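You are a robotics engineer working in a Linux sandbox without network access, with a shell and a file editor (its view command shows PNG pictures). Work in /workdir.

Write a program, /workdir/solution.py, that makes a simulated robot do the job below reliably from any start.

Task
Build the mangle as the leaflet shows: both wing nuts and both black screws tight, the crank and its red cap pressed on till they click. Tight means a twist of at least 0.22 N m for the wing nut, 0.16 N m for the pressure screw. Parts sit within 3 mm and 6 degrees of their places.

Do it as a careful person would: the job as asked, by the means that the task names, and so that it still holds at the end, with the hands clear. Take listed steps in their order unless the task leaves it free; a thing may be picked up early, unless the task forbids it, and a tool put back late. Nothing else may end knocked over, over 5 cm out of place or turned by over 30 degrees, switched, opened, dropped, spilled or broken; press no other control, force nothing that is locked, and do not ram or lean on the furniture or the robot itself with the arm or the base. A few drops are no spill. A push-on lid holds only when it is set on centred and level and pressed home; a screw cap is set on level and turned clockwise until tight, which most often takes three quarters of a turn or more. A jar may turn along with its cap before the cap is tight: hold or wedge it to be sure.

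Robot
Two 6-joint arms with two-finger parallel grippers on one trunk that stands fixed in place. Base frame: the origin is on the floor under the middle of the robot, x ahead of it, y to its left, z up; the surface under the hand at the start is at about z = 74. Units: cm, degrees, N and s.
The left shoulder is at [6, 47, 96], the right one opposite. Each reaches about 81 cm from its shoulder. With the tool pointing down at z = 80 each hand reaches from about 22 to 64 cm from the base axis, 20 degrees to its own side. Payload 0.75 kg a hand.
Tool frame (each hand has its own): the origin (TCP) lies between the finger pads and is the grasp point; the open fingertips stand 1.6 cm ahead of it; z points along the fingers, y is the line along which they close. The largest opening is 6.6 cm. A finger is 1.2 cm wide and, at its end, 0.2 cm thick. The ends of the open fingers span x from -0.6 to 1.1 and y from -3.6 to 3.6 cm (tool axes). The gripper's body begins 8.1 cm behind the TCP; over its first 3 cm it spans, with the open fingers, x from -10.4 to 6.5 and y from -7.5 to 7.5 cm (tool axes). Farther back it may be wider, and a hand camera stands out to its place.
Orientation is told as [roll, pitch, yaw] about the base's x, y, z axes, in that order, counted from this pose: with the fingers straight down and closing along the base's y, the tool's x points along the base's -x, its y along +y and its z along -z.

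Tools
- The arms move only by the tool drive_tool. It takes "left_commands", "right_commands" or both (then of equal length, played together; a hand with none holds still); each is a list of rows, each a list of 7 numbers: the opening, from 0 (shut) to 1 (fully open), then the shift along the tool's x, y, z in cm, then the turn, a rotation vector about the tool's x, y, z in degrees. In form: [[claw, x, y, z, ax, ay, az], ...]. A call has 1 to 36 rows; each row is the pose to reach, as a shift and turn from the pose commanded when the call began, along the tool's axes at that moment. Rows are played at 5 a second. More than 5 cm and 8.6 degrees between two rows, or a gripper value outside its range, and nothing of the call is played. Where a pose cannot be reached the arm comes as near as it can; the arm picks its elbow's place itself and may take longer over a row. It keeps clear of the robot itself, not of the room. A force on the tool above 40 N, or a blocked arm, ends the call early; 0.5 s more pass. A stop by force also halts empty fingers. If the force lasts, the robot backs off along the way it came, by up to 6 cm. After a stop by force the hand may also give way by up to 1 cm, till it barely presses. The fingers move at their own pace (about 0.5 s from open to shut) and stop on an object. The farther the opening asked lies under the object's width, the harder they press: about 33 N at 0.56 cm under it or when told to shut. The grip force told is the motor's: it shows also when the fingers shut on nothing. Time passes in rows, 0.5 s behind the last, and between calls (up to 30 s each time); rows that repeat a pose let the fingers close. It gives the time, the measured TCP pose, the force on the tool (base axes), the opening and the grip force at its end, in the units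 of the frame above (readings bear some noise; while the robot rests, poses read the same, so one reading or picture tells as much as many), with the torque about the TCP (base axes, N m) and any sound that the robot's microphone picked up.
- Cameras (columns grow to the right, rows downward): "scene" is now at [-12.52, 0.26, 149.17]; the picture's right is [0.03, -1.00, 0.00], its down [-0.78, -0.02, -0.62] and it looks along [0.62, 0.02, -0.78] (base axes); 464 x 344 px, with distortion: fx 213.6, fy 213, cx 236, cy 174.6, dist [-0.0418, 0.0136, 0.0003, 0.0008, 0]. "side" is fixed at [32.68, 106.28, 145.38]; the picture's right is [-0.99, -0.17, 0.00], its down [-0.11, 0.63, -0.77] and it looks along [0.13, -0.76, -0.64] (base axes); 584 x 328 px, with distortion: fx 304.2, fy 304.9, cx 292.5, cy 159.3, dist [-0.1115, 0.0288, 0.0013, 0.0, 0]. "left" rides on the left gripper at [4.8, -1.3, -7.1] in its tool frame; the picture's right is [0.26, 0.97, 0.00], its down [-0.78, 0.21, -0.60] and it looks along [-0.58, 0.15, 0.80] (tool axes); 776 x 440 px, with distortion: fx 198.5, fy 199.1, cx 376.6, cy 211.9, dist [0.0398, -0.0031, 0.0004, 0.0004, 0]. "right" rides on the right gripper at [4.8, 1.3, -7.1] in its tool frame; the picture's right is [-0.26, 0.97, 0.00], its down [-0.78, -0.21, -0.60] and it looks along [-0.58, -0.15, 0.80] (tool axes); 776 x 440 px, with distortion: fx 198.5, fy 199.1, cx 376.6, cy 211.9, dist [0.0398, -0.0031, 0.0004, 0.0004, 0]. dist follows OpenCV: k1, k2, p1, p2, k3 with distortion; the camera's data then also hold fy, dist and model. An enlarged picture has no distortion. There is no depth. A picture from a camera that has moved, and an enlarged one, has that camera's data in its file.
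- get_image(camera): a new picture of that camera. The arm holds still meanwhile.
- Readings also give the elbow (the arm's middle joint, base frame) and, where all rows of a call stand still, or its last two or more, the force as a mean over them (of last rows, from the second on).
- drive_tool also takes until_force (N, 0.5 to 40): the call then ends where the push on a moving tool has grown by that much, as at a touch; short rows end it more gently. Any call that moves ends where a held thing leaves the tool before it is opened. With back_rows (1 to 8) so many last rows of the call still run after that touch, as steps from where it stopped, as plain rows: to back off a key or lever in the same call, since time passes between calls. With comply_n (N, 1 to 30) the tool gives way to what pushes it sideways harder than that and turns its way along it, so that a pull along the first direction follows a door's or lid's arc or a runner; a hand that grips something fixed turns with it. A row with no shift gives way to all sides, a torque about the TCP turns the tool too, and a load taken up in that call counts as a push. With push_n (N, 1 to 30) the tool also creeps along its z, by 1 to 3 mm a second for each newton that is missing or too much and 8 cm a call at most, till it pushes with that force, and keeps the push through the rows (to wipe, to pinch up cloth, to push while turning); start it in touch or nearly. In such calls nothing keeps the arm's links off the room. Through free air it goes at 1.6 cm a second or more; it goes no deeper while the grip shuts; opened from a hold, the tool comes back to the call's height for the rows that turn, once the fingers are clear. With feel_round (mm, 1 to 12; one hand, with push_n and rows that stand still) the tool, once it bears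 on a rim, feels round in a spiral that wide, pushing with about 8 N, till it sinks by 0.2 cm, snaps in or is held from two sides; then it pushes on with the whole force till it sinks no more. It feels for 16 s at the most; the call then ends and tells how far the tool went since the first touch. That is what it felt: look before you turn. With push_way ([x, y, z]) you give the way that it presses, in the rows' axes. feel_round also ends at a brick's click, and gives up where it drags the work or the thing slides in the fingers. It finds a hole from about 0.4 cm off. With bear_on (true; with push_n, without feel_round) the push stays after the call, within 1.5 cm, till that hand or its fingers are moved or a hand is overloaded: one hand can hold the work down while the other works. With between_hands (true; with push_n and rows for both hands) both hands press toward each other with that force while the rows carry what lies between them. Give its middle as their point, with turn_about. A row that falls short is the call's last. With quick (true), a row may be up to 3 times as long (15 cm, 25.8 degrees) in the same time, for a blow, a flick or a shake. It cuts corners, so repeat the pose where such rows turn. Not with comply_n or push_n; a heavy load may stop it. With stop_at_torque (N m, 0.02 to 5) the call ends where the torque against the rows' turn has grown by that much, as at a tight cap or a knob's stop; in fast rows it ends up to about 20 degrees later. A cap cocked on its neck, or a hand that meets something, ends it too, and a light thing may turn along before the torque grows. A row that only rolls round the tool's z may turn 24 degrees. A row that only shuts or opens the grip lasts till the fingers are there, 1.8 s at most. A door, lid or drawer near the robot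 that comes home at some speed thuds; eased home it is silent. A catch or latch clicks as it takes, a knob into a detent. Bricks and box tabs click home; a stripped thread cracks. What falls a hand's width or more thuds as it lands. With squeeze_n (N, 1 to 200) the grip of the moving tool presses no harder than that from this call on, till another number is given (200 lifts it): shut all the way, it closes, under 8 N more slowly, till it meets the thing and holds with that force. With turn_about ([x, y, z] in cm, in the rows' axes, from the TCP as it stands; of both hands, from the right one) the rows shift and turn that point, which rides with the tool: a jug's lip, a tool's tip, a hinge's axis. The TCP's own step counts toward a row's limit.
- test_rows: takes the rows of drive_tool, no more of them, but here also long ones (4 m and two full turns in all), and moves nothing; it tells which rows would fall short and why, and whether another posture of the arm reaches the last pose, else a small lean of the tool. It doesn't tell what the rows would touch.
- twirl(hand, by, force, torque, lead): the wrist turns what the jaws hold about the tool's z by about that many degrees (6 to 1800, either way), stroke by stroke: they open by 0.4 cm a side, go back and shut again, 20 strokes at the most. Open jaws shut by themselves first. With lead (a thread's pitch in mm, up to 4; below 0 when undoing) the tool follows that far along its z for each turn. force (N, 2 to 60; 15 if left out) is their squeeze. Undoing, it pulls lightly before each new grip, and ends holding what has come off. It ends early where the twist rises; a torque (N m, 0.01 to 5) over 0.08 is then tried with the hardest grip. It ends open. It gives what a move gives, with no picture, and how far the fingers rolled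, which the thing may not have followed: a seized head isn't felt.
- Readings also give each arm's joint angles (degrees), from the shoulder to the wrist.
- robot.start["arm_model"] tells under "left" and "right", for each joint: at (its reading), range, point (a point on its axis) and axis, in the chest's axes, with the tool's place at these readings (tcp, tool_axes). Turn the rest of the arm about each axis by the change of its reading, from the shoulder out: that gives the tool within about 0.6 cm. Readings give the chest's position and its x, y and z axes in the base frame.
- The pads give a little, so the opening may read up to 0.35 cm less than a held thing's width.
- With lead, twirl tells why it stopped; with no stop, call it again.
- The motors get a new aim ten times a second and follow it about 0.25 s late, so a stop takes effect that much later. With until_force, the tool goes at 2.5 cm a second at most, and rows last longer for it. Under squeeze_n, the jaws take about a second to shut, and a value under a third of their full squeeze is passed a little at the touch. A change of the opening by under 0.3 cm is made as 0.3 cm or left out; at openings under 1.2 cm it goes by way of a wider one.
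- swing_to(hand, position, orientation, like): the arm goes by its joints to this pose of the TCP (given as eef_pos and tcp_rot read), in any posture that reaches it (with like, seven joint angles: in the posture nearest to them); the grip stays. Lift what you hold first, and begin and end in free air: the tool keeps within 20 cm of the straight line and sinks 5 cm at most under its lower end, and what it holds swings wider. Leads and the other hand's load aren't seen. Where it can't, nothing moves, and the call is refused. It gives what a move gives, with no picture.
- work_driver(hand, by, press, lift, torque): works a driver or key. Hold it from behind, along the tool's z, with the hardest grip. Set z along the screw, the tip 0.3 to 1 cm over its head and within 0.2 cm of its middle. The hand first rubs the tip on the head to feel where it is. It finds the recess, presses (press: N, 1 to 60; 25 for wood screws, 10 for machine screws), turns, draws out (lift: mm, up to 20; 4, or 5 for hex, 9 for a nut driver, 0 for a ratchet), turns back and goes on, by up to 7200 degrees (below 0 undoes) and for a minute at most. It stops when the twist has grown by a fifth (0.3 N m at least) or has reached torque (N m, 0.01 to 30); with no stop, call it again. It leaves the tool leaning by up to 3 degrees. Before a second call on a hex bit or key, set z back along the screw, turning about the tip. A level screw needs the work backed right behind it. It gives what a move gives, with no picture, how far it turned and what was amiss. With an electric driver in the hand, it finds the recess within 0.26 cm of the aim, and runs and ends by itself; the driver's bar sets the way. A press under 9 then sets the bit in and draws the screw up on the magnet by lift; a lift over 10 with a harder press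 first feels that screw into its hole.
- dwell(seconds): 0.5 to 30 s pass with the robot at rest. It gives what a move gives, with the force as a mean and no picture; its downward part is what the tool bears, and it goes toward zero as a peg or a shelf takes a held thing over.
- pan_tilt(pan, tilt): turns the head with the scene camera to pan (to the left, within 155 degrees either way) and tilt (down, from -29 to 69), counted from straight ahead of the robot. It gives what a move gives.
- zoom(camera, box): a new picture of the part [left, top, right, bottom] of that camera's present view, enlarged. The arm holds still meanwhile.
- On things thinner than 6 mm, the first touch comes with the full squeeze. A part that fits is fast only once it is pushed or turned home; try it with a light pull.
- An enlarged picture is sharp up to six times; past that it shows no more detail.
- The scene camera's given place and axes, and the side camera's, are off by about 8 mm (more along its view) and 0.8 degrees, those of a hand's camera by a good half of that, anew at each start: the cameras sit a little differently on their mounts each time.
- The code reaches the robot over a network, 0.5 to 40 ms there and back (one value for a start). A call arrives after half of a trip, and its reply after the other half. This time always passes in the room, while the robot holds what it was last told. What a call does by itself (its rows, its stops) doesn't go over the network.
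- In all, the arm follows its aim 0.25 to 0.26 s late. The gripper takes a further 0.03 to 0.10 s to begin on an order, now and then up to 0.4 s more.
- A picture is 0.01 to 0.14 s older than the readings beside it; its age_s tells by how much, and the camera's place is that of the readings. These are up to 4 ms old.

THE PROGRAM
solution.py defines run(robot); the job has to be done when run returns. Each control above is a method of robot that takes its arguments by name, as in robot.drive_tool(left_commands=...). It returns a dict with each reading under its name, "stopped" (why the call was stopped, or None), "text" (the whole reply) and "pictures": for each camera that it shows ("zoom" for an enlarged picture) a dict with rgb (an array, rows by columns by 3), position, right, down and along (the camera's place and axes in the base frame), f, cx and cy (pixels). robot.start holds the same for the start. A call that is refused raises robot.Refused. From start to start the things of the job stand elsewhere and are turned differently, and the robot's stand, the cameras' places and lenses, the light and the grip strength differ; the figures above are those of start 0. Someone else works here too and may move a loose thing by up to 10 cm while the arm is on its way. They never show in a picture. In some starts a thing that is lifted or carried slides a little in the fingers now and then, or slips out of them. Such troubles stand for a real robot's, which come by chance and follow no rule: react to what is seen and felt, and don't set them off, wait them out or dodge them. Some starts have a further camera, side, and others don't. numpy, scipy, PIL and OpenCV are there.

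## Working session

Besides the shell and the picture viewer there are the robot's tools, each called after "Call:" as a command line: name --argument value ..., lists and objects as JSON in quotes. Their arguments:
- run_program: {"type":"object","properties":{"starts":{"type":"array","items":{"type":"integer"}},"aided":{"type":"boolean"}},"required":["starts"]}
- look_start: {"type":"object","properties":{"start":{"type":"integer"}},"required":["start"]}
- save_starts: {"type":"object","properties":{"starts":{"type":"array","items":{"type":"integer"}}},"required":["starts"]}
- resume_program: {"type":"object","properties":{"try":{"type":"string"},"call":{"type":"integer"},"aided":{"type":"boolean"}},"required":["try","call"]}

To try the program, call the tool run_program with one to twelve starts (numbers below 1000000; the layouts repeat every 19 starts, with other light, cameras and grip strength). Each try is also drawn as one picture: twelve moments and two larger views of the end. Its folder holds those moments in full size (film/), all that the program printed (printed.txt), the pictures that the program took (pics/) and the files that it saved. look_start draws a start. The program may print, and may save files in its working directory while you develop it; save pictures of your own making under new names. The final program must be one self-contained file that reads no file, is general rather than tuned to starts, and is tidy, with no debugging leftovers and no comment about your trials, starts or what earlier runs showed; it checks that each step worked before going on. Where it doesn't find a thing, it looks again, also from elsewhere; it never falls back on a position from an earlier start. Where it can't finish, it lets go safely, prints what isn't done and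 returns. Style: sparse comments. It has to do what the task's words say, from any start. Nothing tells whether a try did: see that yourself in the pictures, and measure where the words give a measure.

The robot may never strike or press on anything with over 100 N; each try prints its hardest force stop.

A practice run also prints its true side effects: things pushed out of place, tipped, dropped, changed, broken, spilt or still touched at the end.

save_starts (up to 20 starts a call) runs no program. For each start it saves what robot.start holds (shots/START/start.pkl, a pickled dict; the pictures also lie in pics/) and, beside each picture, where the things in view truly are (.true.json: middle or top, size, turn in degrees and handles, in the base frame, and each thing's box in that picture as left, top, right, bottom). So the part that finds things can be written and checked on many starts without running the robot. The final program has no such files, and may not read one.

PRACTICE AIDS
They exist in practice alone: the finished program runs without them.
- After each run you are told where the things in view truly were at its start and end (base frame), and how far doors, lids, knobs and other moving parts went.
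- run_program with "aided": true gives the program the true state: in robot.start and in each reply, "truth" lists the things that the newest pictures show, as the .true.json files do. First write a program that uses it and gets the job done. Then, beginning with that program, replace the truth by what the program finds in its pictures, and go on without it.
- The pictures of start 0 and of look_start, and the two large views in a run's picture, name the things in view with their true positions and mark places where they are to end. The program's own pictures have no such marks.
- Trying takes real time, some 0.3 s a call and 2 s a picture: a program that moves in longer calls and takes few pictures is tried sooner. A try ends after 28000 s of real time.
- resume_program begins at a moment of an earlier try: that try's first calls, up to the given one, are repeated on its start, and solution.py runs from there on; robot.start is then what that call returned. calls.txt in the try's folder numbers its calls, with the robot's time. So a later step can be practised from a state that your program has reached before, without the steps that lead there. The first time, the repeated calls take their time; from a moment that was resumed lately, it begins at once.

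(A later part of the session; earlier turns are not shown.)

View /workdir/pics/a.png

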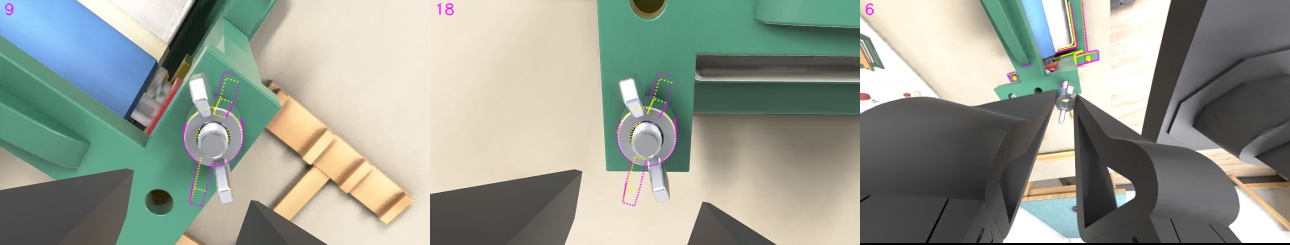

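```bash
cd /workdir/dev; wc -l *.py; cat job.py
```

```text
   316 arm.py
    19 drive.py
    87 ex.py
   161 geo.py
   464 hands.py
    64 harness.py
   250 job.py
    18 manual.py
    17 mosaic.py
    73 pfit.py
    12 plot.py
   187 shapes.py
    18 sheet.py
     5 show.py
    22 t1.py
    34 t10.py
    32 t11.py
    55 t12.py
    30 t13.py
    18 t14.py
    47 t15.py
    15 t16.py
    30 t17.py
    15 t18.py
    13 t19.py
    16 t2.py
    11 t20.py
    18 t21.py
    45 t22.py
     9 t23.py
     8 t24.py
    58 t3.py
     9 t4.py
    13 t5.py
    24 t6.py
    38 t7.py
    10 t8.py
    11 t9.py
    21 truth.py
   433 vis.py
   220 walk.py
   317 world.py
  3263 total
from walk import *

# ---------------------------------------------------------------- the leaflet's steps

SIDES = (-1, 1)
PRESS_Z, RED_Z, SPRING_Z, BUTTON_Z = 10.4, 10.04, 12.24, 14.38


class Job(Walker):
    def loose(self, name):
        """The nearest thing of a kind that is not yet built in."""
        things = [t for t in self.world.all(name) if not t.within(self.world.frame)]
        if not things:
            raise Trouble(f'no {name} to be found')
        return min(things, key=lambda t: np.linalg.norm(t.T[:3, 3] - self.left.chain.base))

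    def seatings(self, thing, seat, hover, drop):
        """The grasps from which a thing can be let go at most drop above its seat: value, grasp, seat and height."""
        arm, frame = self.left, self.world.frame
        cloud = self.world.cloud([thing])
        found, known = [], {}
        for G in grasps(thing.name):
            period, opening = thing.kind.period, min(span(thing.name, G) + 0.6, OPEN)
            spins = np.arange(0, 360, period) if period else np.array([0, 180]) - yaw_of(G[:, 1:])
            for spin in spins:
                goal = frame.T @ seat @ turn(0, 0, spin) @ G
                key = (np.round(goal, 2) + 0.0).tobytes()
                if key not in known:
                    known[key] = None
                    qs = [arm.solve(raised(goal, h), slack=0.5) for h in (0, hover)]
                    if all(q is not None and abs(q[4]) > 12 for q in qs):
                        rooms = ((h, arm.room(raised(goal, h), cloud, opening)) for h in np.arange(0, drop + 0.01, 0.2))
                        known[key] = next(((-0.6 * h + 0.3 * min(r[0], 1.5) - (qs[0][5] / 140) ** 2, h) for h, r in rooms
                                           if r[0] > 0.4 and r[1] > 0.08), None)
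                if known[key]:
                    found.append((known[key][0], G, seat @ turn(0, 0, spin), known[key][1]))
        return found

    def fetch(self, thing, seat, hover, drop=0.0, rehearse=False):
        """Takes a thing in the left hand in a way that suits its seat; gives the seat and the height to let go at."""
        seatings = self.seatings(thing, seat, hover, drop)
        if not seatings:
            raise Trouble(f'no way to put in the {thing.name}')
        best = max(s[0] for s in seatings)
        seatings = [s for s in seatings if s[0] > best - 2.0]
        takes = self.bring(thing, list({id(s[1]): s[1] for s in seatings}.values()))
        _, G, opening, seat, height = max(((value + s[0], G, opening, *s[2:]) for value, G, opening in takes
                                           for s in seatings if s[1] is G), key=lambda option: option[0])
        self.log(f'fetch {thing.name} lean {angle(G[:3, 2], -EZ):.0f} height {height:.1f}')  #DBG
        if rehearse:
            self.use(self.left)
            self.left.travel(raised(self.world.frame.T @ seat @ G, hover), 4.0)
            self.locate(self.left)
        return (seat, height) if self.take(self.left, thing, G, opening) else None

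    def aim(self, arm, thing, seat):
        """The tool's pose that has a held thing at a seat in the frame."""
        return self.world.frame.T @ seat @ inv(thing.seat)

    def sight_in(self, arm, thing):
        """Finds the frame and the held thing in the hand's pictures."""
        sight = self.recall(arm) if thing.name == 'pan' else self.locate(arm)
        self.holds(arm, thing, sight if thing.kind.size > 5 else None)

    def height(self, arm, goal):
        return arm.T[2, 3] - goal[2, 3]

    def thread(self, arm, thing, seat, entry, points, play=(0.65, 0.65)):
        """Lines a held thing up over its seat and works it in past the height of its entry; gives the tool's goal."""
        frame = self.world.frame
        for _ in range(4):
            arm.line(raised(self.aim(arm, thing, seat), entry + 0.7), 1.0)
            self.sight_in(arm, thing)
            goal = self.aim(arm, thing, seat)
            arm.settle(raised(goal, entry + 0.3), 0.07, apply(thing.seat, points), 4)
            self.log(f'  settle {arm.misses}')  #DBG
            arm.line(raised(goal, entry - 0.8), 0.25, False)
            for size in (1.0, 1.3, None):
                self.log(f'  thread {frame.T[:3, :3].T @ (arm.T - raised(goal, entry))[:3, 3]} {gap(arm.T, goal)[1]:.1f} f {arm.force}')  #DBG
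                if self.height(arm, goal) < entry - 0.35:
                    return goal
                if size:
                    arm.rub(*(size * np.array(play) * frame.T[:3, :2]).T)
        raise Trouble(f'the {thing.name} does not go in')

    def lower(self, arm, goal, end):
        """Lowers the tool to a height over a goal, in stages, as long as nothing holds it up."""
        start = self.height(arm, goal)
        for height in np.linspace(start, end, math.ceil(max(start - end, 0) / 1.5) + 1)[1:]:
            arm.line(raised(goal, height), 0.4, False)
            self.log(f'  lower {height:.2f} {self.world.frame.T[:3, :3].T @ (arm.T - raised(goal, height))[:3, 3]} f {arm.force}')  #DBG
            if self.height(arm, goal) > height + 0.6:
                break

    def release(self, arm, thing, seat, lift):
        arm.relax()
        arm.grip(min(span(thing.name, inv(thing.seat)) + 0.7, OPEN))
        thing.attach(self.world.frame, seat)
        arm.line(self.above(arm, arm.T, lift))

    def seated(self, arm, thing):
        """Checks in a picture that a thing sits at its seat."""
        seat = thing.seat
        if not self.inspect(arm, thing):
            pass
        thing.seat = seat
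        return True

    def drop_in(self, name, seat, entry, hover, drop=0.0, points=((0, 0, 0),), play=(0.65, 0.65)):
        """Puts a thing in from above; entry is the height over its seat at which it first can catch on something."""
        arm, thing = self.left, self.loose(name)

        def action():
            plan = self.fetch(thing, seat, hover, drop)
            if plan is None:
                return False
            place, height = plan
            arm.travel(raised(self.aim(arm, thing, place), hover))
            self.sight_in(arm, thing)
            goal = self.thread(arm, thing, place, entry, points, play)
            self.lower(arm, goal, height - 0.1 * (height == 0))
            self.release(arm, thing, place, max(hover - height - 2, 3))
            return self.seated(arm, thing)
        self.persist(thing, action, 'put in')

    def put_pan(self):
        """The pan goes in by one corner first, which finds the corner of the rim."""
        arm, frame, pan, seat = self.left, self.world.frame, self.loose('pan'), shift(0, 0, FLOOR)

        def action():
            plan = self.fetch(pan, seat, 3.0, rehearse=True)
            if plan is None:
                return False
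            place = plan[0]
            arm.travel(self.aim(arm, pan, shift(0, -14, 3) @ place))
            self.sight_in(arm, pan)
            k = np.sign((place @ inv(pan.seat))[0, 2])
            corner = shift(k * 8.5, -5, FLOOR)

            def at(inward, height, tilt):
                lean = corner @ turn(4.5 * tilt, 3.2 * k * tilt, 0) @ inv(corner)
                return self.aim(arm, pan, shift(-k * inward, inward, height) @ lean @ place)
            arm.trace([shift(*-y * frame.T[:3, 1]) @ at(0.45, 1.8, 1) for y in np.linspace(13, 0, 7)])
            self.sight_in(arm, pan)
            arm.settle(at(0.45, 0.9, 1), 0.15, tries=2)
            for step in ((0.45, 0.0, 1), (-0.5, 0.0, 1), (-0.5, -0.1, 0)):
                arm.trace([blend(arm.T, at(*step), s) for s in (0.25, 0.5, 0.75, 1)], False)
                self.log(f'  pan {step} {frame.T[:3, :3].T @ (arm.T - at(0, 0, step[2]))[:3, 3]} f {arm.force}')  #DBG
            self.release(arm, pan, place, 4.0)
            done = self.seated(arm, pan)
            arm.line(shift(*-12 * frame.T[:3, 1]) @ arm.T)
            return done
        self.persist(pan, action, 'put in')

    def prepare(self):
        frame, bar, pan = self.world.frame, self.loose('top bar'), self.loose('pan')
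        ahead = state_of(frame.T) - (max(frame.T[0, 3] - 35, 0), 0, 0)
        self.park(bar, ahead)
        if not self.seatings(pan, shift(0, 0, FLOOR), 3.0, 0):
            self.bring(pan, grasps('pan'))
            self.park(pan, ahead)
            self.walk_frame()

    def put_brass(self):
        for k in SIDES:
            self.drop_in('brass bearing', shift(k * WALL_X, 0, SLOT_FOOT), POST_TOP - SLOT_FOOT, 16.0, 6.0, play=(0.65, 0.2))

    def put_rollers(self):
        self.drop_in('drive roller', shift(0.07, 0, DRIVE_Z), 1.3, 15.5, play=(0.65, 0.1))
        self.drop_in('blue roller', shift(0, 0, PRESS_Z), 2.5, 11.5, play=(0.3, 0.5))

    def put_red(self):
        for k in SIDES:
            self.drop_in('red bearing', shift(k * WALL_X, 0, RED_Z), POST_TOP - RED_Z, 10.6, 2.4, play=(0.65, 0.2))

    def put_springs(self):
        for k in SIDES:
            self.drop_in('spring', shift(k * WALL_X, 0, SPRING_Z), 1.2, 8.4, 0.6, play=(0.45, 0.45))

    def put_buttons(self):
        for k in SIDES:
            self.drop_in('button', shift(k * WALL_X, 0, BUTTON_Z), 0.72, 6.3, 0.4, play=(0.45, 0.45))

    def put_bar(self):
        self.drop_in('top bar', shift(0, 0, POST_TOP), STUD_TOP - POST_TOP, 5.0,
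                     points=[(k * WALL_X, k * STUD_Y, 0) for k in SIDES])

    def rolled(self, T, angle):
        """A pose turned about the tool's axis so that the left arm's last joint is at an angle."""
        q = self.left.solve(T) if self.left.solve(T) is not None else self.left.solve(T @ turn(0, 0, 90))
        return next(P for P in (T @ turn(0, 0, angle - a - self.left.chain.sign * q[5]) for a in (0, -90))
                    if self.left.solve(P) is not None and abs(self.left.chain.sign * self.left.solve(P)[5] - angle) < 1)

    def wind(self, thing, stroke, wide, tight, regrip, limit):
        """Turns a held nut or screw stroke by stroke till it is tight; gives the turns that this took."""
        arm, idle, turned = self.left, [], 0.0
        start = arm.chain.sign * arm.q[5]

        def done():
            return arm.chain.sign * arm.q[5] - start

        while turned < 360 * limit:
            if arm.roll(stroke - done(), stop_at_torque=0.45 * tight)['stopped']:
                arm.grip(0, 40)
                for _ in range(12):
                    arm.send([arm.command @ turn(0, 0, 2.5)] * 2)
                    twist_now = arm.moment[2] - np.median(idle or [0.08])
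                    self.log(f'  step {done():.1f} {twist_now:.2f} f {arm.force} o {arm.opening}')  #DBG
                    if twist_now > 1.4 * tight:
                        return (turned + done()) / 360
                if done() < stroke - 20:
                    continue
            else:
                idle = (idle + [arm.moment[2]])[:5]
            self.log(f'  stroke {turned + done():.0f} m {arm.moment[2]} f {arm.force} o {arm.opening} {(arm.T - regrip(turned / 360))[:3, 3]} ' + str([(x['centre'][2], x['yaw'], x['tilt']) for x in arm.reply.get('truth', []) if thing.name in x['name'] and x['centre'][2] > 85]))  #DBG
            back = stroke * round(done() / stroke)
            turned, start = turned + done(), start + done() - back
            if abs(arm.force[2]) > 4:
                arm.relax()
            arm.grip(wide)
            arm.roll(-back)
            goal = pose(regrip(turned / 360)[:3, 3], arm.T[:3, :3])
            if arm.miss(goal, [(0, 0, 0)]) > 0.2:
                arm.settle(goal, 0.15, tries=2)
            arm.grip(0, 15)
        return None

    def put_nuts(self):
        arm, frame = self.left, self.world.frame
        frame.shape, frame.merged = TOPPED_FRAME, self.world.all('top bar')
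        for k in SIDES:
            nut, seat = self.loose('wing nut'), shift(k * WALL_X, k * STUD_Y, POST_TOP + BAR)

            def action():
                _, G, opening = self.bring(nut, grasps(nut.name))[0]
                if not self.take(arm, nut, G, opening):
                    return False
                place = inv(frame.T) @ self.rolled(self.aim(arm, nut, seat), -90) @ nut.seat
                place[:3, 3], place[:3, :3] = seat[:3, 3], rot((0, 0, yaw_of(place)))
                arm.travel(raised(self.aim(arm, nut, place), 5.0))
                self.sight_in(arm, nut)
                goal = self.thread(arm, nut, place, STUD_TOP - seat[2, 3], [(0, 0, 0)], (0.45, 0.45))
                arm.line(raised(goal, 0.45), 0.25, False)
                low = frame.T @ seat @ grasp(0, 0, 0.5, 0, pad=0)
                turns = self.wind(nut, 180, 4.2, 0.22, lambda n: low, 9)
                self.log(f'turns {turns}')  #DBG
                place = seat @ turn(0, 0, yaw_of(inv(frame.T) @ nut.T))
                self.release(arm, nut, place, 4.0)
                return self.seated(arm, nut)
            self.persist(nut, action, 'screw on')
```

```bash
cd /workdir/dev; cat hands.py
```

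```text
from arm import *

# ---------------------------------------------------------------- finding, taking and setting down

ROUND = [(0, 0, yaw) for yaw in range(0, 360, 20)]
ACROSS_X, ACROSS_Y = [(0, 0, 90), (0, 0, -90)], [(0, 0, 0), (0, 0, 180)]

# squeeze, height of the fingertips, and the places and bearings of the grasps
HOLDS = {
    'pan': (40, 0.6, [(0, y, yaw) for yaw in (0, 180) for y in (-4.85, 4.85)]),
    'brass bearing': (20, 0.9, ACROSS_X),
    'red bearing': (20, 1.1, ACROSS_X),
    'drive roller': (40, -1.0, ACROSS_Y),
    'blue roller': (40, -1.0, ACROSS_Y),
    'spring': (15, 1.3, ROUND),
    'button': (20, 0.55, ROUND),
    'top bar': (40, 0.3, ACROSS_Y),
    'wing nut': (25, 0.3, ACROSS_Y),
    'screw': (25, KNOB_Z - 0.1, [(0, 0, yaw) for yaw in range(0, 360, 60)]),
    'block': (40, 1.4, ACROSS_Y),
    'board': (40, 0.25, [(0, 1.1, 0), (0, 1.1, 180)]),
    'crank': (40, 0.35, [(0, 0, 180)]),
    'cap': (30, 0.4, ROUND),
}
FLANGES = [(k * 0.985, 0, yaw) for k in (1, -1) for yaw in (0, 180)]
MORE_HOLDS = {
    'pan': [(x, k * 4.85, yaw) for x in (-4, 4) for k in (1, -1) for yaw in (0, 180)]
    + [(k * 8.35, 0, yaw) for k in (1, -1) for yaw in (90, -90)],
    'brass bearing': FLANGES, 'red bearing': FLANGES, 'wing nut': [(0, 0, yaw) for yaw in (25, -25, 155, -155, 90, -90)],
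    'crank': [(0, 0, 0)],
}
LEANS = (0, 12, 24, 35, 45, -12, -24, -35, -45)
IN_SLOTS = ('brass bearing', 'red bearing', 'spring', 'button')


def span(name, G):
    """How wide a thing is between the pads."""
    return {'pan': 0.3, 'top bar': 2.6}.get(name) or np.ptp(KINDS[name].shape.vertices @ G[:3, 1])


def grasp(x, y, tip, yaw, lean=0.0, pad=PAD_X):
    """The tool's pose, in a thing's frame, with the fingertips at a height."""
    return upright(x, y, tip + 0.6, yaw, lean) @ shift(-pad, 0, 0.6 - TIP)


def grasps(name):
    """The grasps for fitting a thing."""
    _, tip, places = HOLDS[name]
    leans = (0, 12, 24) if name in IN_SLOTS else (15,) if name == 'pan' or 'roller' in name else (0,)
    found = [grasp(x, y, tip + 0.004 * lean * (name in IN_SLOTS), yaw, lean, 0.0 if name in ('wing nut', 'screw') else PAD_X)
             for lean in leans for x, y, yaw in places]
    return [turn(roll, 0, 0) @ G for roll in (0, 12, -12, 24, -24, 34, -34) for G in found] if 'roller' in name else found


def shifting_grasps(name, T, lean):
    """The grasps on a thing, however it lies, that lean so far from the vertical."""
    _, tip, places = HOLDS[name]
    found = []
    for x, y, yaw in places + MORE_HOLDS.get(name, []):
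        P = upright(x, y, tip + 0.6, yaw)
        up = (T @ P)[2]
        if abs(up[1]) < 0.15:
            P = P @ turn(0, math.degrees(math.atan2(-up[0], -up[2])) - lean, 0)
            found.append(pose(T[2, :3] * (0.004 * abs(lean) + max(TABLE + 0.85 - up[3], 0))) @ P @ shift(-PAD_X, 0, 0.6 - TIP))
    return found


def backed(T, distance):
    return T @ shift(0, 0, -distance)


class Hands:
    def __init__(self, robot):
        self.robot, self.world = robot, World()
        self.left, self.right = (Arm(robot, side, self.world) for side in ('left', 'right'))
        self.busy, self.scene_tint = None, None

    def use(self, arm):
        """Gives one arm the room above the table."""
        if self.busy not in (None, arm):
            self.stand_aside(self.busy)
        self.busy = arm

    def stand_aside(self, arm, far=False):
        k = 1 if arm is self.left else -1
        arm.travel(upright(15, k * 78, 108, k * 70) if far else upright(35, k * 43, 104))
        self.busy = None

    def overview(self):
        """The whole table as the scene camera sees it, with both arms out of its way."""
        for arm in sorted((self.left, self.right), key=lambda a: a is not self.busy):
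            self.stand_aside(arm, far=True)
        self.robot.pan_tilt(pan=14, tilt=52)
        whole = View(self.robot.get_image(camera='scene')['pictures']['scene'])
        tiles = []
        for near, far in ((21, 50), (45, 78)):
            for y in range(-38, 90, 30):
                uv = whole.project(apply(inv(whole.told), box(near, far, y - 18, y + 18, TABLE, TABLE + 2)))
                window = np.r_[np.maximum(uv.min(0), 0), np.minimum(uv.max(0), (whole.w, whole.h))]
                if (window[2:] - window[:2]).min() > 25:
                    tiles.append(View(self.robot.zoom(camera='scene', box=[int(v) for v in window])['pictures']['zoom']))
        if self.scene_tint is None:
            self.scene_tint = table_tint(whole, whole.told)
        view = View(stitch(whole, tiles), self.scene_tint)
        return Sight(view, self.world.head, whole.told, inv(whole.told) @ view.told)

    def survey(self):
        world, whole = self.world, self.overview()
        world.outline_table(whole)
        world.take_stock(whole, LARGE)
        if not world.all('frame'):
            raise Trouble('the frame is not to be seen')
        world.calibrate()
        world.outline_leaflet(whole)
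        world.take_stock(whole, SMALL)
        world.calibrate()
        self.log('survey', whole, world.things)  #DBG
        middle = apply(world.frame.T, (0, 0, 6))
        small = np.mean([t.T[:3, 3] for t in world.things if t.kind.size < 6] or [middle], axis=0)
        for arm, aims in ((self.right, (0.6 * middle + 0.4 * small, small, 0.3 * middle + 0.7 * small)),
                          (self.left, (middle + (0, 12, 0), middle, middle))):
            best = 0.0
            for aim, roll, lean in zip(aims, (0, 70, -70), (35, 15, 45)):
                self.face(arm, aim, 30, lean, roll)
                sight = arm.look()
                fit = find_mount(sight.view, inv(arm.told_mount), arm.opening)
                if fit.score > best:
                    best, arm.mount = fit.score, inv(fit.T)
                if arm.tint is None:
                    arm.tint = table_tint(sight.view, sight.camera)
                sight.view.balance(arm.tint)
                sight.lens, sight.screens = arm.mount, fingers(inv(arm.mount), arm.opening)
                self.register(sight, world.things)
                world.take_stock(sight, middle=aim, half=22)
                self.log(f'calibrate {arm.side} mount {fit.score:.2f} {np.round(arm.errors, 1)}', sight, world.things)  #DBG
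        world.outline_table(whole)
        world.outline_leaflet(whole)

    def face(self, arm, point, distance, lean=30, roll=0, swing=0, opening=OPEN):
        """Points the hand's camera at a place, from as near to the asked side as the arm can."""
        self.use(arm)
        bearing = math.degrees(math.atan2(*(point - arm.chain.base)[1::-1])) + swing
        cloud = self.world.cloud(arm=arm)
        for more, farther in ((m, f) for f in (0, 6, 12, 20) for m in (0, 10, 20, 30)):
            T = upright(*point, bearing, min(lean + more, 60)) @ turn(0, 0, roll) @ shift(-2.5, 0, 7 - distance - farther)
            if arm.solve(T, slack=2) is not None and arm.room(T, cloud, opening, arm.load()).min() > 3:
                return arm.travel(T, opening)
        raise Trouble('no place to look from')

    def register(self, sight, things):
        """Fits the things on the table that are well in view, the largest first, and learns from them."""
        for thing in sorted((t for t in things if t.mark and t.name != 'rack'), key=lambda t: -len(t.kind.cloud)):
            X = inv(sight.camera) @ thing.T
            if X[2, 3] < 3 or sight.view.f[0] * thing.kind.size / np.linalg.norm(X[:3, 3]) < 11:
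                continue
            prior = self.world.leeway(sight, X, 0.25, 1.5)
            radius = 3 * math.sqrt(np.linalg.inv(prior).diagonal()[:3].max())
            if radius > 0.5 * thing.kind.size + 0.6:
                continue
            fit = self.world.track(sight, thing, prior, radius)
            if fit.score > 0.33 and fit.count > 60:
                self.world.note(sight, thing, fit)
                if radius > 1.5:
                    self.world.calibrate()
        self.world.calibrate()

    def sight_of(self, arm, thing, margin):
        return arm.look(apply(thing.T, thing.shape.middle), 0.5 * np.linalg.norm(thing.kind.high - thing.kind.low) + margin)

    def spot(self, arm, thing, reach=1.6, turned=None):
        """Finds a thing on the table exactly, from where the hand is. False if it is not near its place."""
        kind = thing.kind
        sight = self.sight_of(arm, thing, reach + 1)
        step = 12 if kind.size < 6 else 4
        count = round((turned or step) / step)
        yaws, rest = step * np.arange(-count, count + 1), pose(thing.T[2, 3] * EZ, thing.T[:3, :3])
        own = [t for t in self.world.things if t is thing or t.within(thing) and thing.name != 'frame']
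        score, fit = self.world.find(sight, kind, apply(thing.T, thing.shape.middle), reach, own, yaws, rest)
        if score < 0.3:
            self.log(f'spot weak {score:.2f}')  #DBG
            fit = self.world.polish(sight, kind, thing.T, self.world.screens(sight, own))
        self.log(f'spot {thing.name} {score:.2f} edges {fit.score:.2f}', sight, [thing], fit)  #DBG
        if score < 0.45 and (fit.score < 0.4 or fit.count < 60):
            return False
        self.adopt(sight, thing, fit)
        return True

    def locate(self, arm, guesses=()):
        """Finds the frame exactly from where the hand is, at its known place or near one of some guesses."""
        world, frame, sight = self.world, self.world.frame, arm.look()
        tries = []
        for mark in [frame.mark] + [Mark(F) for F in guesses]:
            frame.mark = mark
            X = inv(sight.camera) @ frame.T
            prior = world.leeway(sight, X, 0.5, 2.0) if guesses else 2 * world.leeway(sight, X, 0.12, 0.4)
            tries.append((world.track(sight, frame, prior, 0.8 if guesses else 0.4), mark))
        fit, frame.mark = max(tries, key=lambda t: t[0].score)
        before = arm.T  #DBG
        if fit.score > 0.4 and fit.count > 300:
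            self.adopt(sight, frame, fit)
        elif guesses or fit.score < 0.3 and fit.count > 300:
            self.log(f'locate failed {fit.score:.2f} n {fit.count}', sight, [frame], fit)  #DBG
            raise Lost(frame)
        else:
            self.recall(arm)
        self.log(f'locate {fit.score:.2f} n {fit.count} fix {untwist(inv(before) @ arm.T)}', sight, [frame], fit)  #DBG
        return sight

    def recall(self, arm):
        """Takes the arm's true pose from its sighting of the frame in the most similar posture."""
        frame = self.world.frame
        known = [(q, X) for rig, q, X, _, _, mark in self.world.sightings if rig is arm and mark is frame.mark]
        q, X = min(known, key=lambda k: np.abs(k[0] - arm.q).max(), default=(arm.q + 99, None))
        if np.abs(q - arm.q).max() < 25:
            arm.fix = frame.T @ inv(arm.forward(q) @ X)

    def inspect(self, arm, thing, play=(0.15, 0.15, 0.3, 2.0, 2.0, 1.5)):
        """Finds how a thing sits in the frame. False if it is not to be seen there."""
        self.locate(arm)
        sight = self.sight_of(arm, thing, 1.0)
        A = carry(pose(R=(inv(thing.T) @ self.world.frame.T)[:3, :3]))
        fit = self.world.track(sight, thing, np.linalg.inv(A @ np.diag(play) ** 2 @ A.T), 0.4)
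        seat = inv(thing.host.T) @ arm.T @ sight.lens @ fit.T
        self.log(f'inspect {thing.name} {fit.score:.2f} n {fit.count} off {(seat - thing.seat)[:3, 3]} {rotvec(seat @ inv(thing.seat))}', sight, [thing], fit)  #DBG
        if fit.score > 0.3:
            thing.seat = seat
        return fit.score > 0.3

    def adopt(self, sight, thing, fit):
        """Takes a fit as a thing's place on the table, and as the arm's true pose hereabouts."""
        seen = sight.camera @ fit.T
        if not thing.kind.period:
            spin = turn(0, 0, yaw_of(inv(seen) @ thing.T))
            fit.T, seen = fit.T @ spin, seen @ spin
        d, w = gap(thing.T, levelled(seen, thing.T))
        if thing.mark is None or d > 0.35 or w * thing.kind.size > 15 or not self.world.sighted(thing.mark):
            thing.lay(levelled(seen, thing.T))
        self.world.note(sight, thing, fit)
        self.world.calibrate(1)
        if isinstance(sight.rig, Arm):
            sight.rig.fix = thing.T @ inv(sight.camera @ fit.T)

    def rate(self, arm, T, cloud, opening, load=(), hover=6.0, slack=1.0):
        """How good a pose is to go down to: None if it is out of reach or too close to other things."""
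        if arm.spare(T) < slack:
            return None
        qs = [arm.solve(P, slack=slack) for P in (T, backed(T, hover))]
        if any(q is None or abs(q[4]) < 12 for q in qs):
            return None
        room = np.min([arm.room(backed(T, d), cloud, opening, load) for d in (0, hover / 2, hover)], axis=0)
        if room[0] < 0.5 or room[1] < 0.2:
            return None
        return (min(room[0], 2.5) + 2 * min(room[1], 1.0) + 0.5 * min(arm.spare(T), 4) - angle(T[:3, 2], -EZ) / 15
                - (abs(qs[0][5]) / 110) ** 2)

    def options(self, arm, thing, candidates, place=None, first=False):
        """The grasps that can be made on a thing, the best first, each with the opening to come with."""
        cloud = self.world.cloud(self.world.parts_of(thing) if thing.name != 'block' else [thing])
        found = []
        for G in candidates:
            for extra in (1.8, 0.9):
                opening = min(span(thing.name, G) + extra, OPEN)
                value = self.rate(arm, (thing.T if place is None else place) @ G, cloud, opening)
                if value is not None:
                    found.append((value + extra, G, opening))
            if found and first:
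                break
        return sorted(found, key=lambda f: -f[0])

    def take(self, arm, thing, G, opening):
        """Grips a thing and lifts it a little. False if it has to be planned anew."""
        self.use(arm)
        width, squeeze = span(thing.name, G), HOLDS[thing.name][0]
        planned = thing.T @ G
        heights = [h for h in ((10, 8, 6) if thing.kind.size > 5 else (6,)) if arm.solve(backed(planned, h)) is not None]
        arm.travel(backed(planned, heights[0]), max(opening, 4.6))
        if not (self.inspect if thing.within(self.world.frame) else self.spot)(arm, thing):
            raise Lost
        T = thing.T @ G
        if gap(T, planned)[0] > 1.5 or self.rate(arm, T, self.world.cloud([thing]), opening, slack=0.4) is None:
            return False
        arm.claw = opening / OPEN
        clear = min(TIP - apply(inv(G), thing.shape.vertices)[:, 2].min(), 2.0) + 0.5
        arm.line(backed(T, clear))
        arm.settle(backed(T, clear), 0.15, tries=2)
        arm.line(backed(T, 0.3), 0.6)
        arm.settle(T, 0.08, tries=3)
        before = inv(arm.T) @ thing.T
        arm.grip(0, squeeze)
        self.log(f'take {thing.name} {arm.side} miss {np.round(untwist(inv(T) @ arm.T), 2)} opening {arm.opening} settle {arm.misses}')  #DBG
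        if not width - 0.45 < arm.opening < width + 0.45 or arm.opening < 0.08:
            arm.grip(opening)
            arm.line(backed(T, 6))
            return False
        seat = inv(G)
        seat[[0, 2], 3] += (apply(before, G[:3, 3]))[[0, 2]]
        thing.attach(arm, seat)
        arm.line(self.above(arm, arm.T, 4.0))
        return True

    def above(self, arm, T, height):
        """A pose straight above another, or drawn in toward the shoulder where the reach ends."""
        inward = unit((arm.chain.base - T[:3, 3]) * (1, 1, 0))
        poses = (pose(inward * d + height * EZ) @ T for d in np.arange(0, 6, 0.5))
        return next((P for P in poses if arm.solve(P, slack=0.4, fixed=True) is not None), T)

    def free_map(self, points):
        """A function that gives the distance of places on the table from some points and from the edge."""
        low, size = np.array([10, -70]), np.array([320, 720])
        taken = np.ones(size, bool)
        cells = np.round((points[:, :2] - low) * 4).astype(int)
        taken[tuple(cells[((cells >= 0) & (cells < size)).all(1)].T)] = False
        grid = np.moveaxis(np.mgrid[:size[0], :size[1]], 0, 2).reshape(-1, 2) / 4 + low
        free = np.minimum(ndimage.distance_transform_edt(taken) / 4, self.world.inland(grid).reshape(size) + 0.7)
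        return lambda p: free[tuple(np.moveaxis(np.clip(np.round((p[..., :2] - low) * 4).astype(int), 0, size - 1), -1, 0))]

    def free_places(self, thing, avoid=None, leftward=0.0, rest=0):
        """Poses on the table where a thing would lie clear of all others, and how handy they are for the left arm."""
        kind, cloud = thing.kind, self.world.cloud(self.world.parts_of(thing))
        free = self.free_map(cloud if avoid is None else np.vstack([cloud, avoid]))
        tall = cloud[cloud[:, 2] > TABLE + 8]
        grid = np.mgrid[22:64:1.5, -36:96:1.5].reshape(2, -1).T
        spare = 60.0 - np.linalg.norm(grid - self.left.chain.base[:2], axis=1)
        apart = cKDTree(tall[:, :2]).query(grid)[0]
        merit = (0.6 * np.minimum(spare - 0.3 * kind.size, 3.5) + 0.4 * np.minimum(apart, 11) + leftward * np.minimum(grid[:, 1], 70)
                 - 0.02 * np.linalg.norm(grid - thing.T[:2, 3], axis=1) - 0.2 * np.maximum(spare - 32, 0))
        poses, merits = [], []
        for yaw in range(0, 360, 30 if kind.size < 6 else 15):
            lying = turn(0, 0, yaw) @ kind.rests[rest]
            outline = apply(lying, kind.cloud)[:, :2]
            outline = outline[np.unique(np.round(outline / 0.8), axis=0, return_index=True)[1]]
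            room = free(grid[:, None] + outline).min(1)
            poses.append(np.tile(lying, ((room > 1.8).sum(), 1, 1)))
            poses[-1][:, :2, 3] = grid[room > 1.8]
            merits.append((merit + 0.7 * np.minimum(room, 4))[room > 1.8])
        return np.vstack(poses), np.concatenate(merits)

    def plan_shift(self, thing, places, merits, usable=None):
        """Chooses an arm, a grasp and a place for a thing: a usable one, or else one from which the left arm can go on."""
        cloud = self.world.cloud(self.world.parts_of(thing))
        every = [(value, arm, G, opening) for arm in (self.left, self.right) for lean in LEANS
                 for value, G, opening in self.options(arm, thing, shifting_grasps(thing.name, thing.T, lean))[:5]]
        values = np.full((len(every) + 1, len(places)), -np.inf)
        for row, (value, arm, G, _) in zip(values, every):
            wrists = (places @ G @ (0, 0, -arm.chain.hand, 1))[:, :3]
            spare = arm.chain.upper + arm.chain.fore - np.linalg.norm(wrists - arm.chain.base, axis=1)
            aim = np.einsum('ij,ij->i', (places @ G)[:, :2, 0], places[:, :2, 3] - arm.chain.base[:2]) / (81 - spare)
            up = places[:, 2] @ G
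            fair = (spare > 1.3) & (np.abs(up[:, 1]) < 0.15) & (up[:, 2] < -0.6)
            row[fair] = (0.6 * value + merits + 0.4 * np.minimum(spare, 4) - 0.5 * aim)[fair]
        tests = [lambda place: True] if usable is None else [usable, lambda place: self.can_shift(thing, [self.left], place)]
        for test in tests:
            left = values.copy()
            for _ in range(200):
                i, j = np.unravel_index(left.argmax(), left.shape)
                if np.isinf(left[i, j]):
                    break
                _, arm, G, opening = every[i]
                alike = np.abs(places[:, :2, 3] - places[j, :2, 3]).max(1) < 2
                if thing.kind.period:
                    alike &= np.abs(places[:, :2, 0] @ places[j, :2, 0]) > 0.99
                if not test(places[j]):
                    left[:, alike] = -np.inf
                elif self.rate(arm, places[j] @ G, cloud, opening, hover=4.0) is not None:
                    return arm, G, opening, places[j]
                left[i, alike & (places[:, :2, 0] @ places[j, :2, 0] > 0.99)] = -np.inf
        raise Trouble(f'no way to move the {thing.name}')

    def can_shift(self, thing, arms=None, place=None):
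        T = thing.T if place is None else place
        return any(self.options(arm, thing, shifting_grasps(thing.name, T, lean), T, True)
                   for lean in LEANS for arm in arms or (self.left, self.right))

    def set_down(self, arm, thing, place, opening):
        """Sets a held thing on the table."""
        arm.travel(self.above(arm, place @ inv(thing.seat), 3.5))
        self.holds(arm, thing)
        T = place @ inv(thing.seat)
        arm.line(raised(T, 0.7))
        arm.line(raised(T, -0.1), 0.3)
        arm.settle(raised(T, -0.1), 0.2, tries=1)
        seen = thing.T
        arm.grip(opening)
        thing.lay(levelled(seen, place))
        arm.line(backed(arm.T, 4.0))
        return True

    def holds(self, arm, thing, sight=None):
        """Checks that a thing is still in the hand, and finds how it sits there."""
        if arm.opening < max(span(thing.name, inv(thing.seat)) - 0.6, 0.08):
            raise Lost
        sight = sight or self.sight_of(arm, thing, 1.0)
        A = carry(inv(thing.seat))
        loose, tight = (np.linalg.inv(A @ np.diag(s) ** 2 @ A.T) for s in ([0.25, 0.04, 0.2, 1.0, 4.0, 1.0],
                                                                         [0.04, 0.03, 0.04, 0.4, 0.6, 0.4]))
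        fit, slid = self.world.track(sight, thing, tight, 0.1), self.world.track(sight, thing, loose, 0.35)
        self.log(f'holds {thing.name} {fit.score:.2f} {untwist(sight.lens @ fit.T @ inv(thing.seat))} {slid.score:.2f} {untwist(sight.lens @ slid.T @ inv(thing.seat))}', sight, [thing], slid if slid.score > fit.score + 0.06 else fit)  #DBG
        if slid.score > fit.score + 0.06:
            fit = slid
        if fit.score > 0.25:
            thing.seat = sight.lens @ fit.T

    def back_off(self):
        """Draws the working hand back after a stop."""
        arm = self.busy or self.left
        self.log('back off')  #DBG
        with suppress(Bump, Lost, Trouble):
            if not arm.load() and arm.opening < 4:
                arm.grip(arm.opening + 1.0)
            arm.line(backed(arm.T, 3) if arm.solve(backed(arm.T, 3), slack=0.4) is not None else self.above(arm, arm.T, 3))

    def persist(self, thing, action, what):
        """Repeats an action till it works, and looks for the thing whenever it is lost."""
        for _ in range(6):
            try:
                if action():
                    return
            except Bump:
                self.back_off()
            except Lost as lost:
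                self.recover(lost.args[0] if lost.args else thing)
        raise Trouble(f'could not {what} the {thing.name}')

    def shift_thing(self, thing, places, usable=None):
        """Moves a thing to another place on the table."""
        def action():
            arm, G, opening, place = self.plan_shift(thing, *places(), usable)
            self.log(f'shift {thing.name} by {arm.side} to {np.round(place[:2, 3])} {yaw_of(place):.0f} lean {angle(G[:3, 2], -EZ):.0f}')  #DBG
            return self.take(arm, thing, G, opening) and self.set_down(arm, thing, place, opening)
        self.persist(thing, action, 'move')

    def bring(self, thing, wanted):
        """Shifts a thing till the left arm can take it with one of the wanted grasps; gives those it can."""
        for _ in range(4):
            found = self.options(self.left, thing, wanted)
            if found:
                return found
            self.shift_thing(thing, lambda: self.free_places(thing),
                             lambda place: self.options(self.left, thing, wanted, place, True))
        raise Trouble(f'the {thing.name} could not be brought within reach')

    def recover(self, thing):
        """Looks for a thing that has left the hand or its place: nearby, then all over the table."""
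        world, arm = self.world, self.busy or self.left
        thing.lay(flat(*thing.T[:2, 3], thing.kind.rests[0][2, 3], yaw_of(thing.T)))
        last = thing.T[:3, 3]
        self.log(f'recover {thing.name} near {last}')  #DBG
        if arm.opening < OPEN - 0.5:
            arm.grip(min(arm.opening + 1.0, OPEN))
        for look, roll in enumerate((0, 90, 0, -90, 45)):
            if look == 2 and world.search(self.overview(), thing, np.array([48.0, 22.0]), (26, 72)) < 0.3:
                continue
            place = thing.T[:3, 3] if look == 2 else last
            arm = min((self.left, self.right), key=lambda a: np.linalg.norm(place - a.chain.base) - 15 * (a is arm))
            self.face(arm, place, 16 + thing.kind.size + 2 * look, 15, roll)
            score = world.search(arm.look(place, 12 + thing.kind.size), thing, place, 14)
            self.log(f'search {thing.name} {score:.2f} {thing.T[:3, 3]} {thing.T[2, :3]}')  #DBG
            if score > 0.3:
                sight = self.sight_of(arm, thing, 2.5)
                score = world.search(sight, thing, apply(thing.T, thing.shape.middle), 1.5)
                self.log(f'search {thing.name} {score:.2f} {thing.T[:3, 3]} {thing.T[2, :3]}', sight, [thing])  #DBG
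                if score > 0.37:
                    return
        raise Trouble(f'lost the {thing.name}')
```

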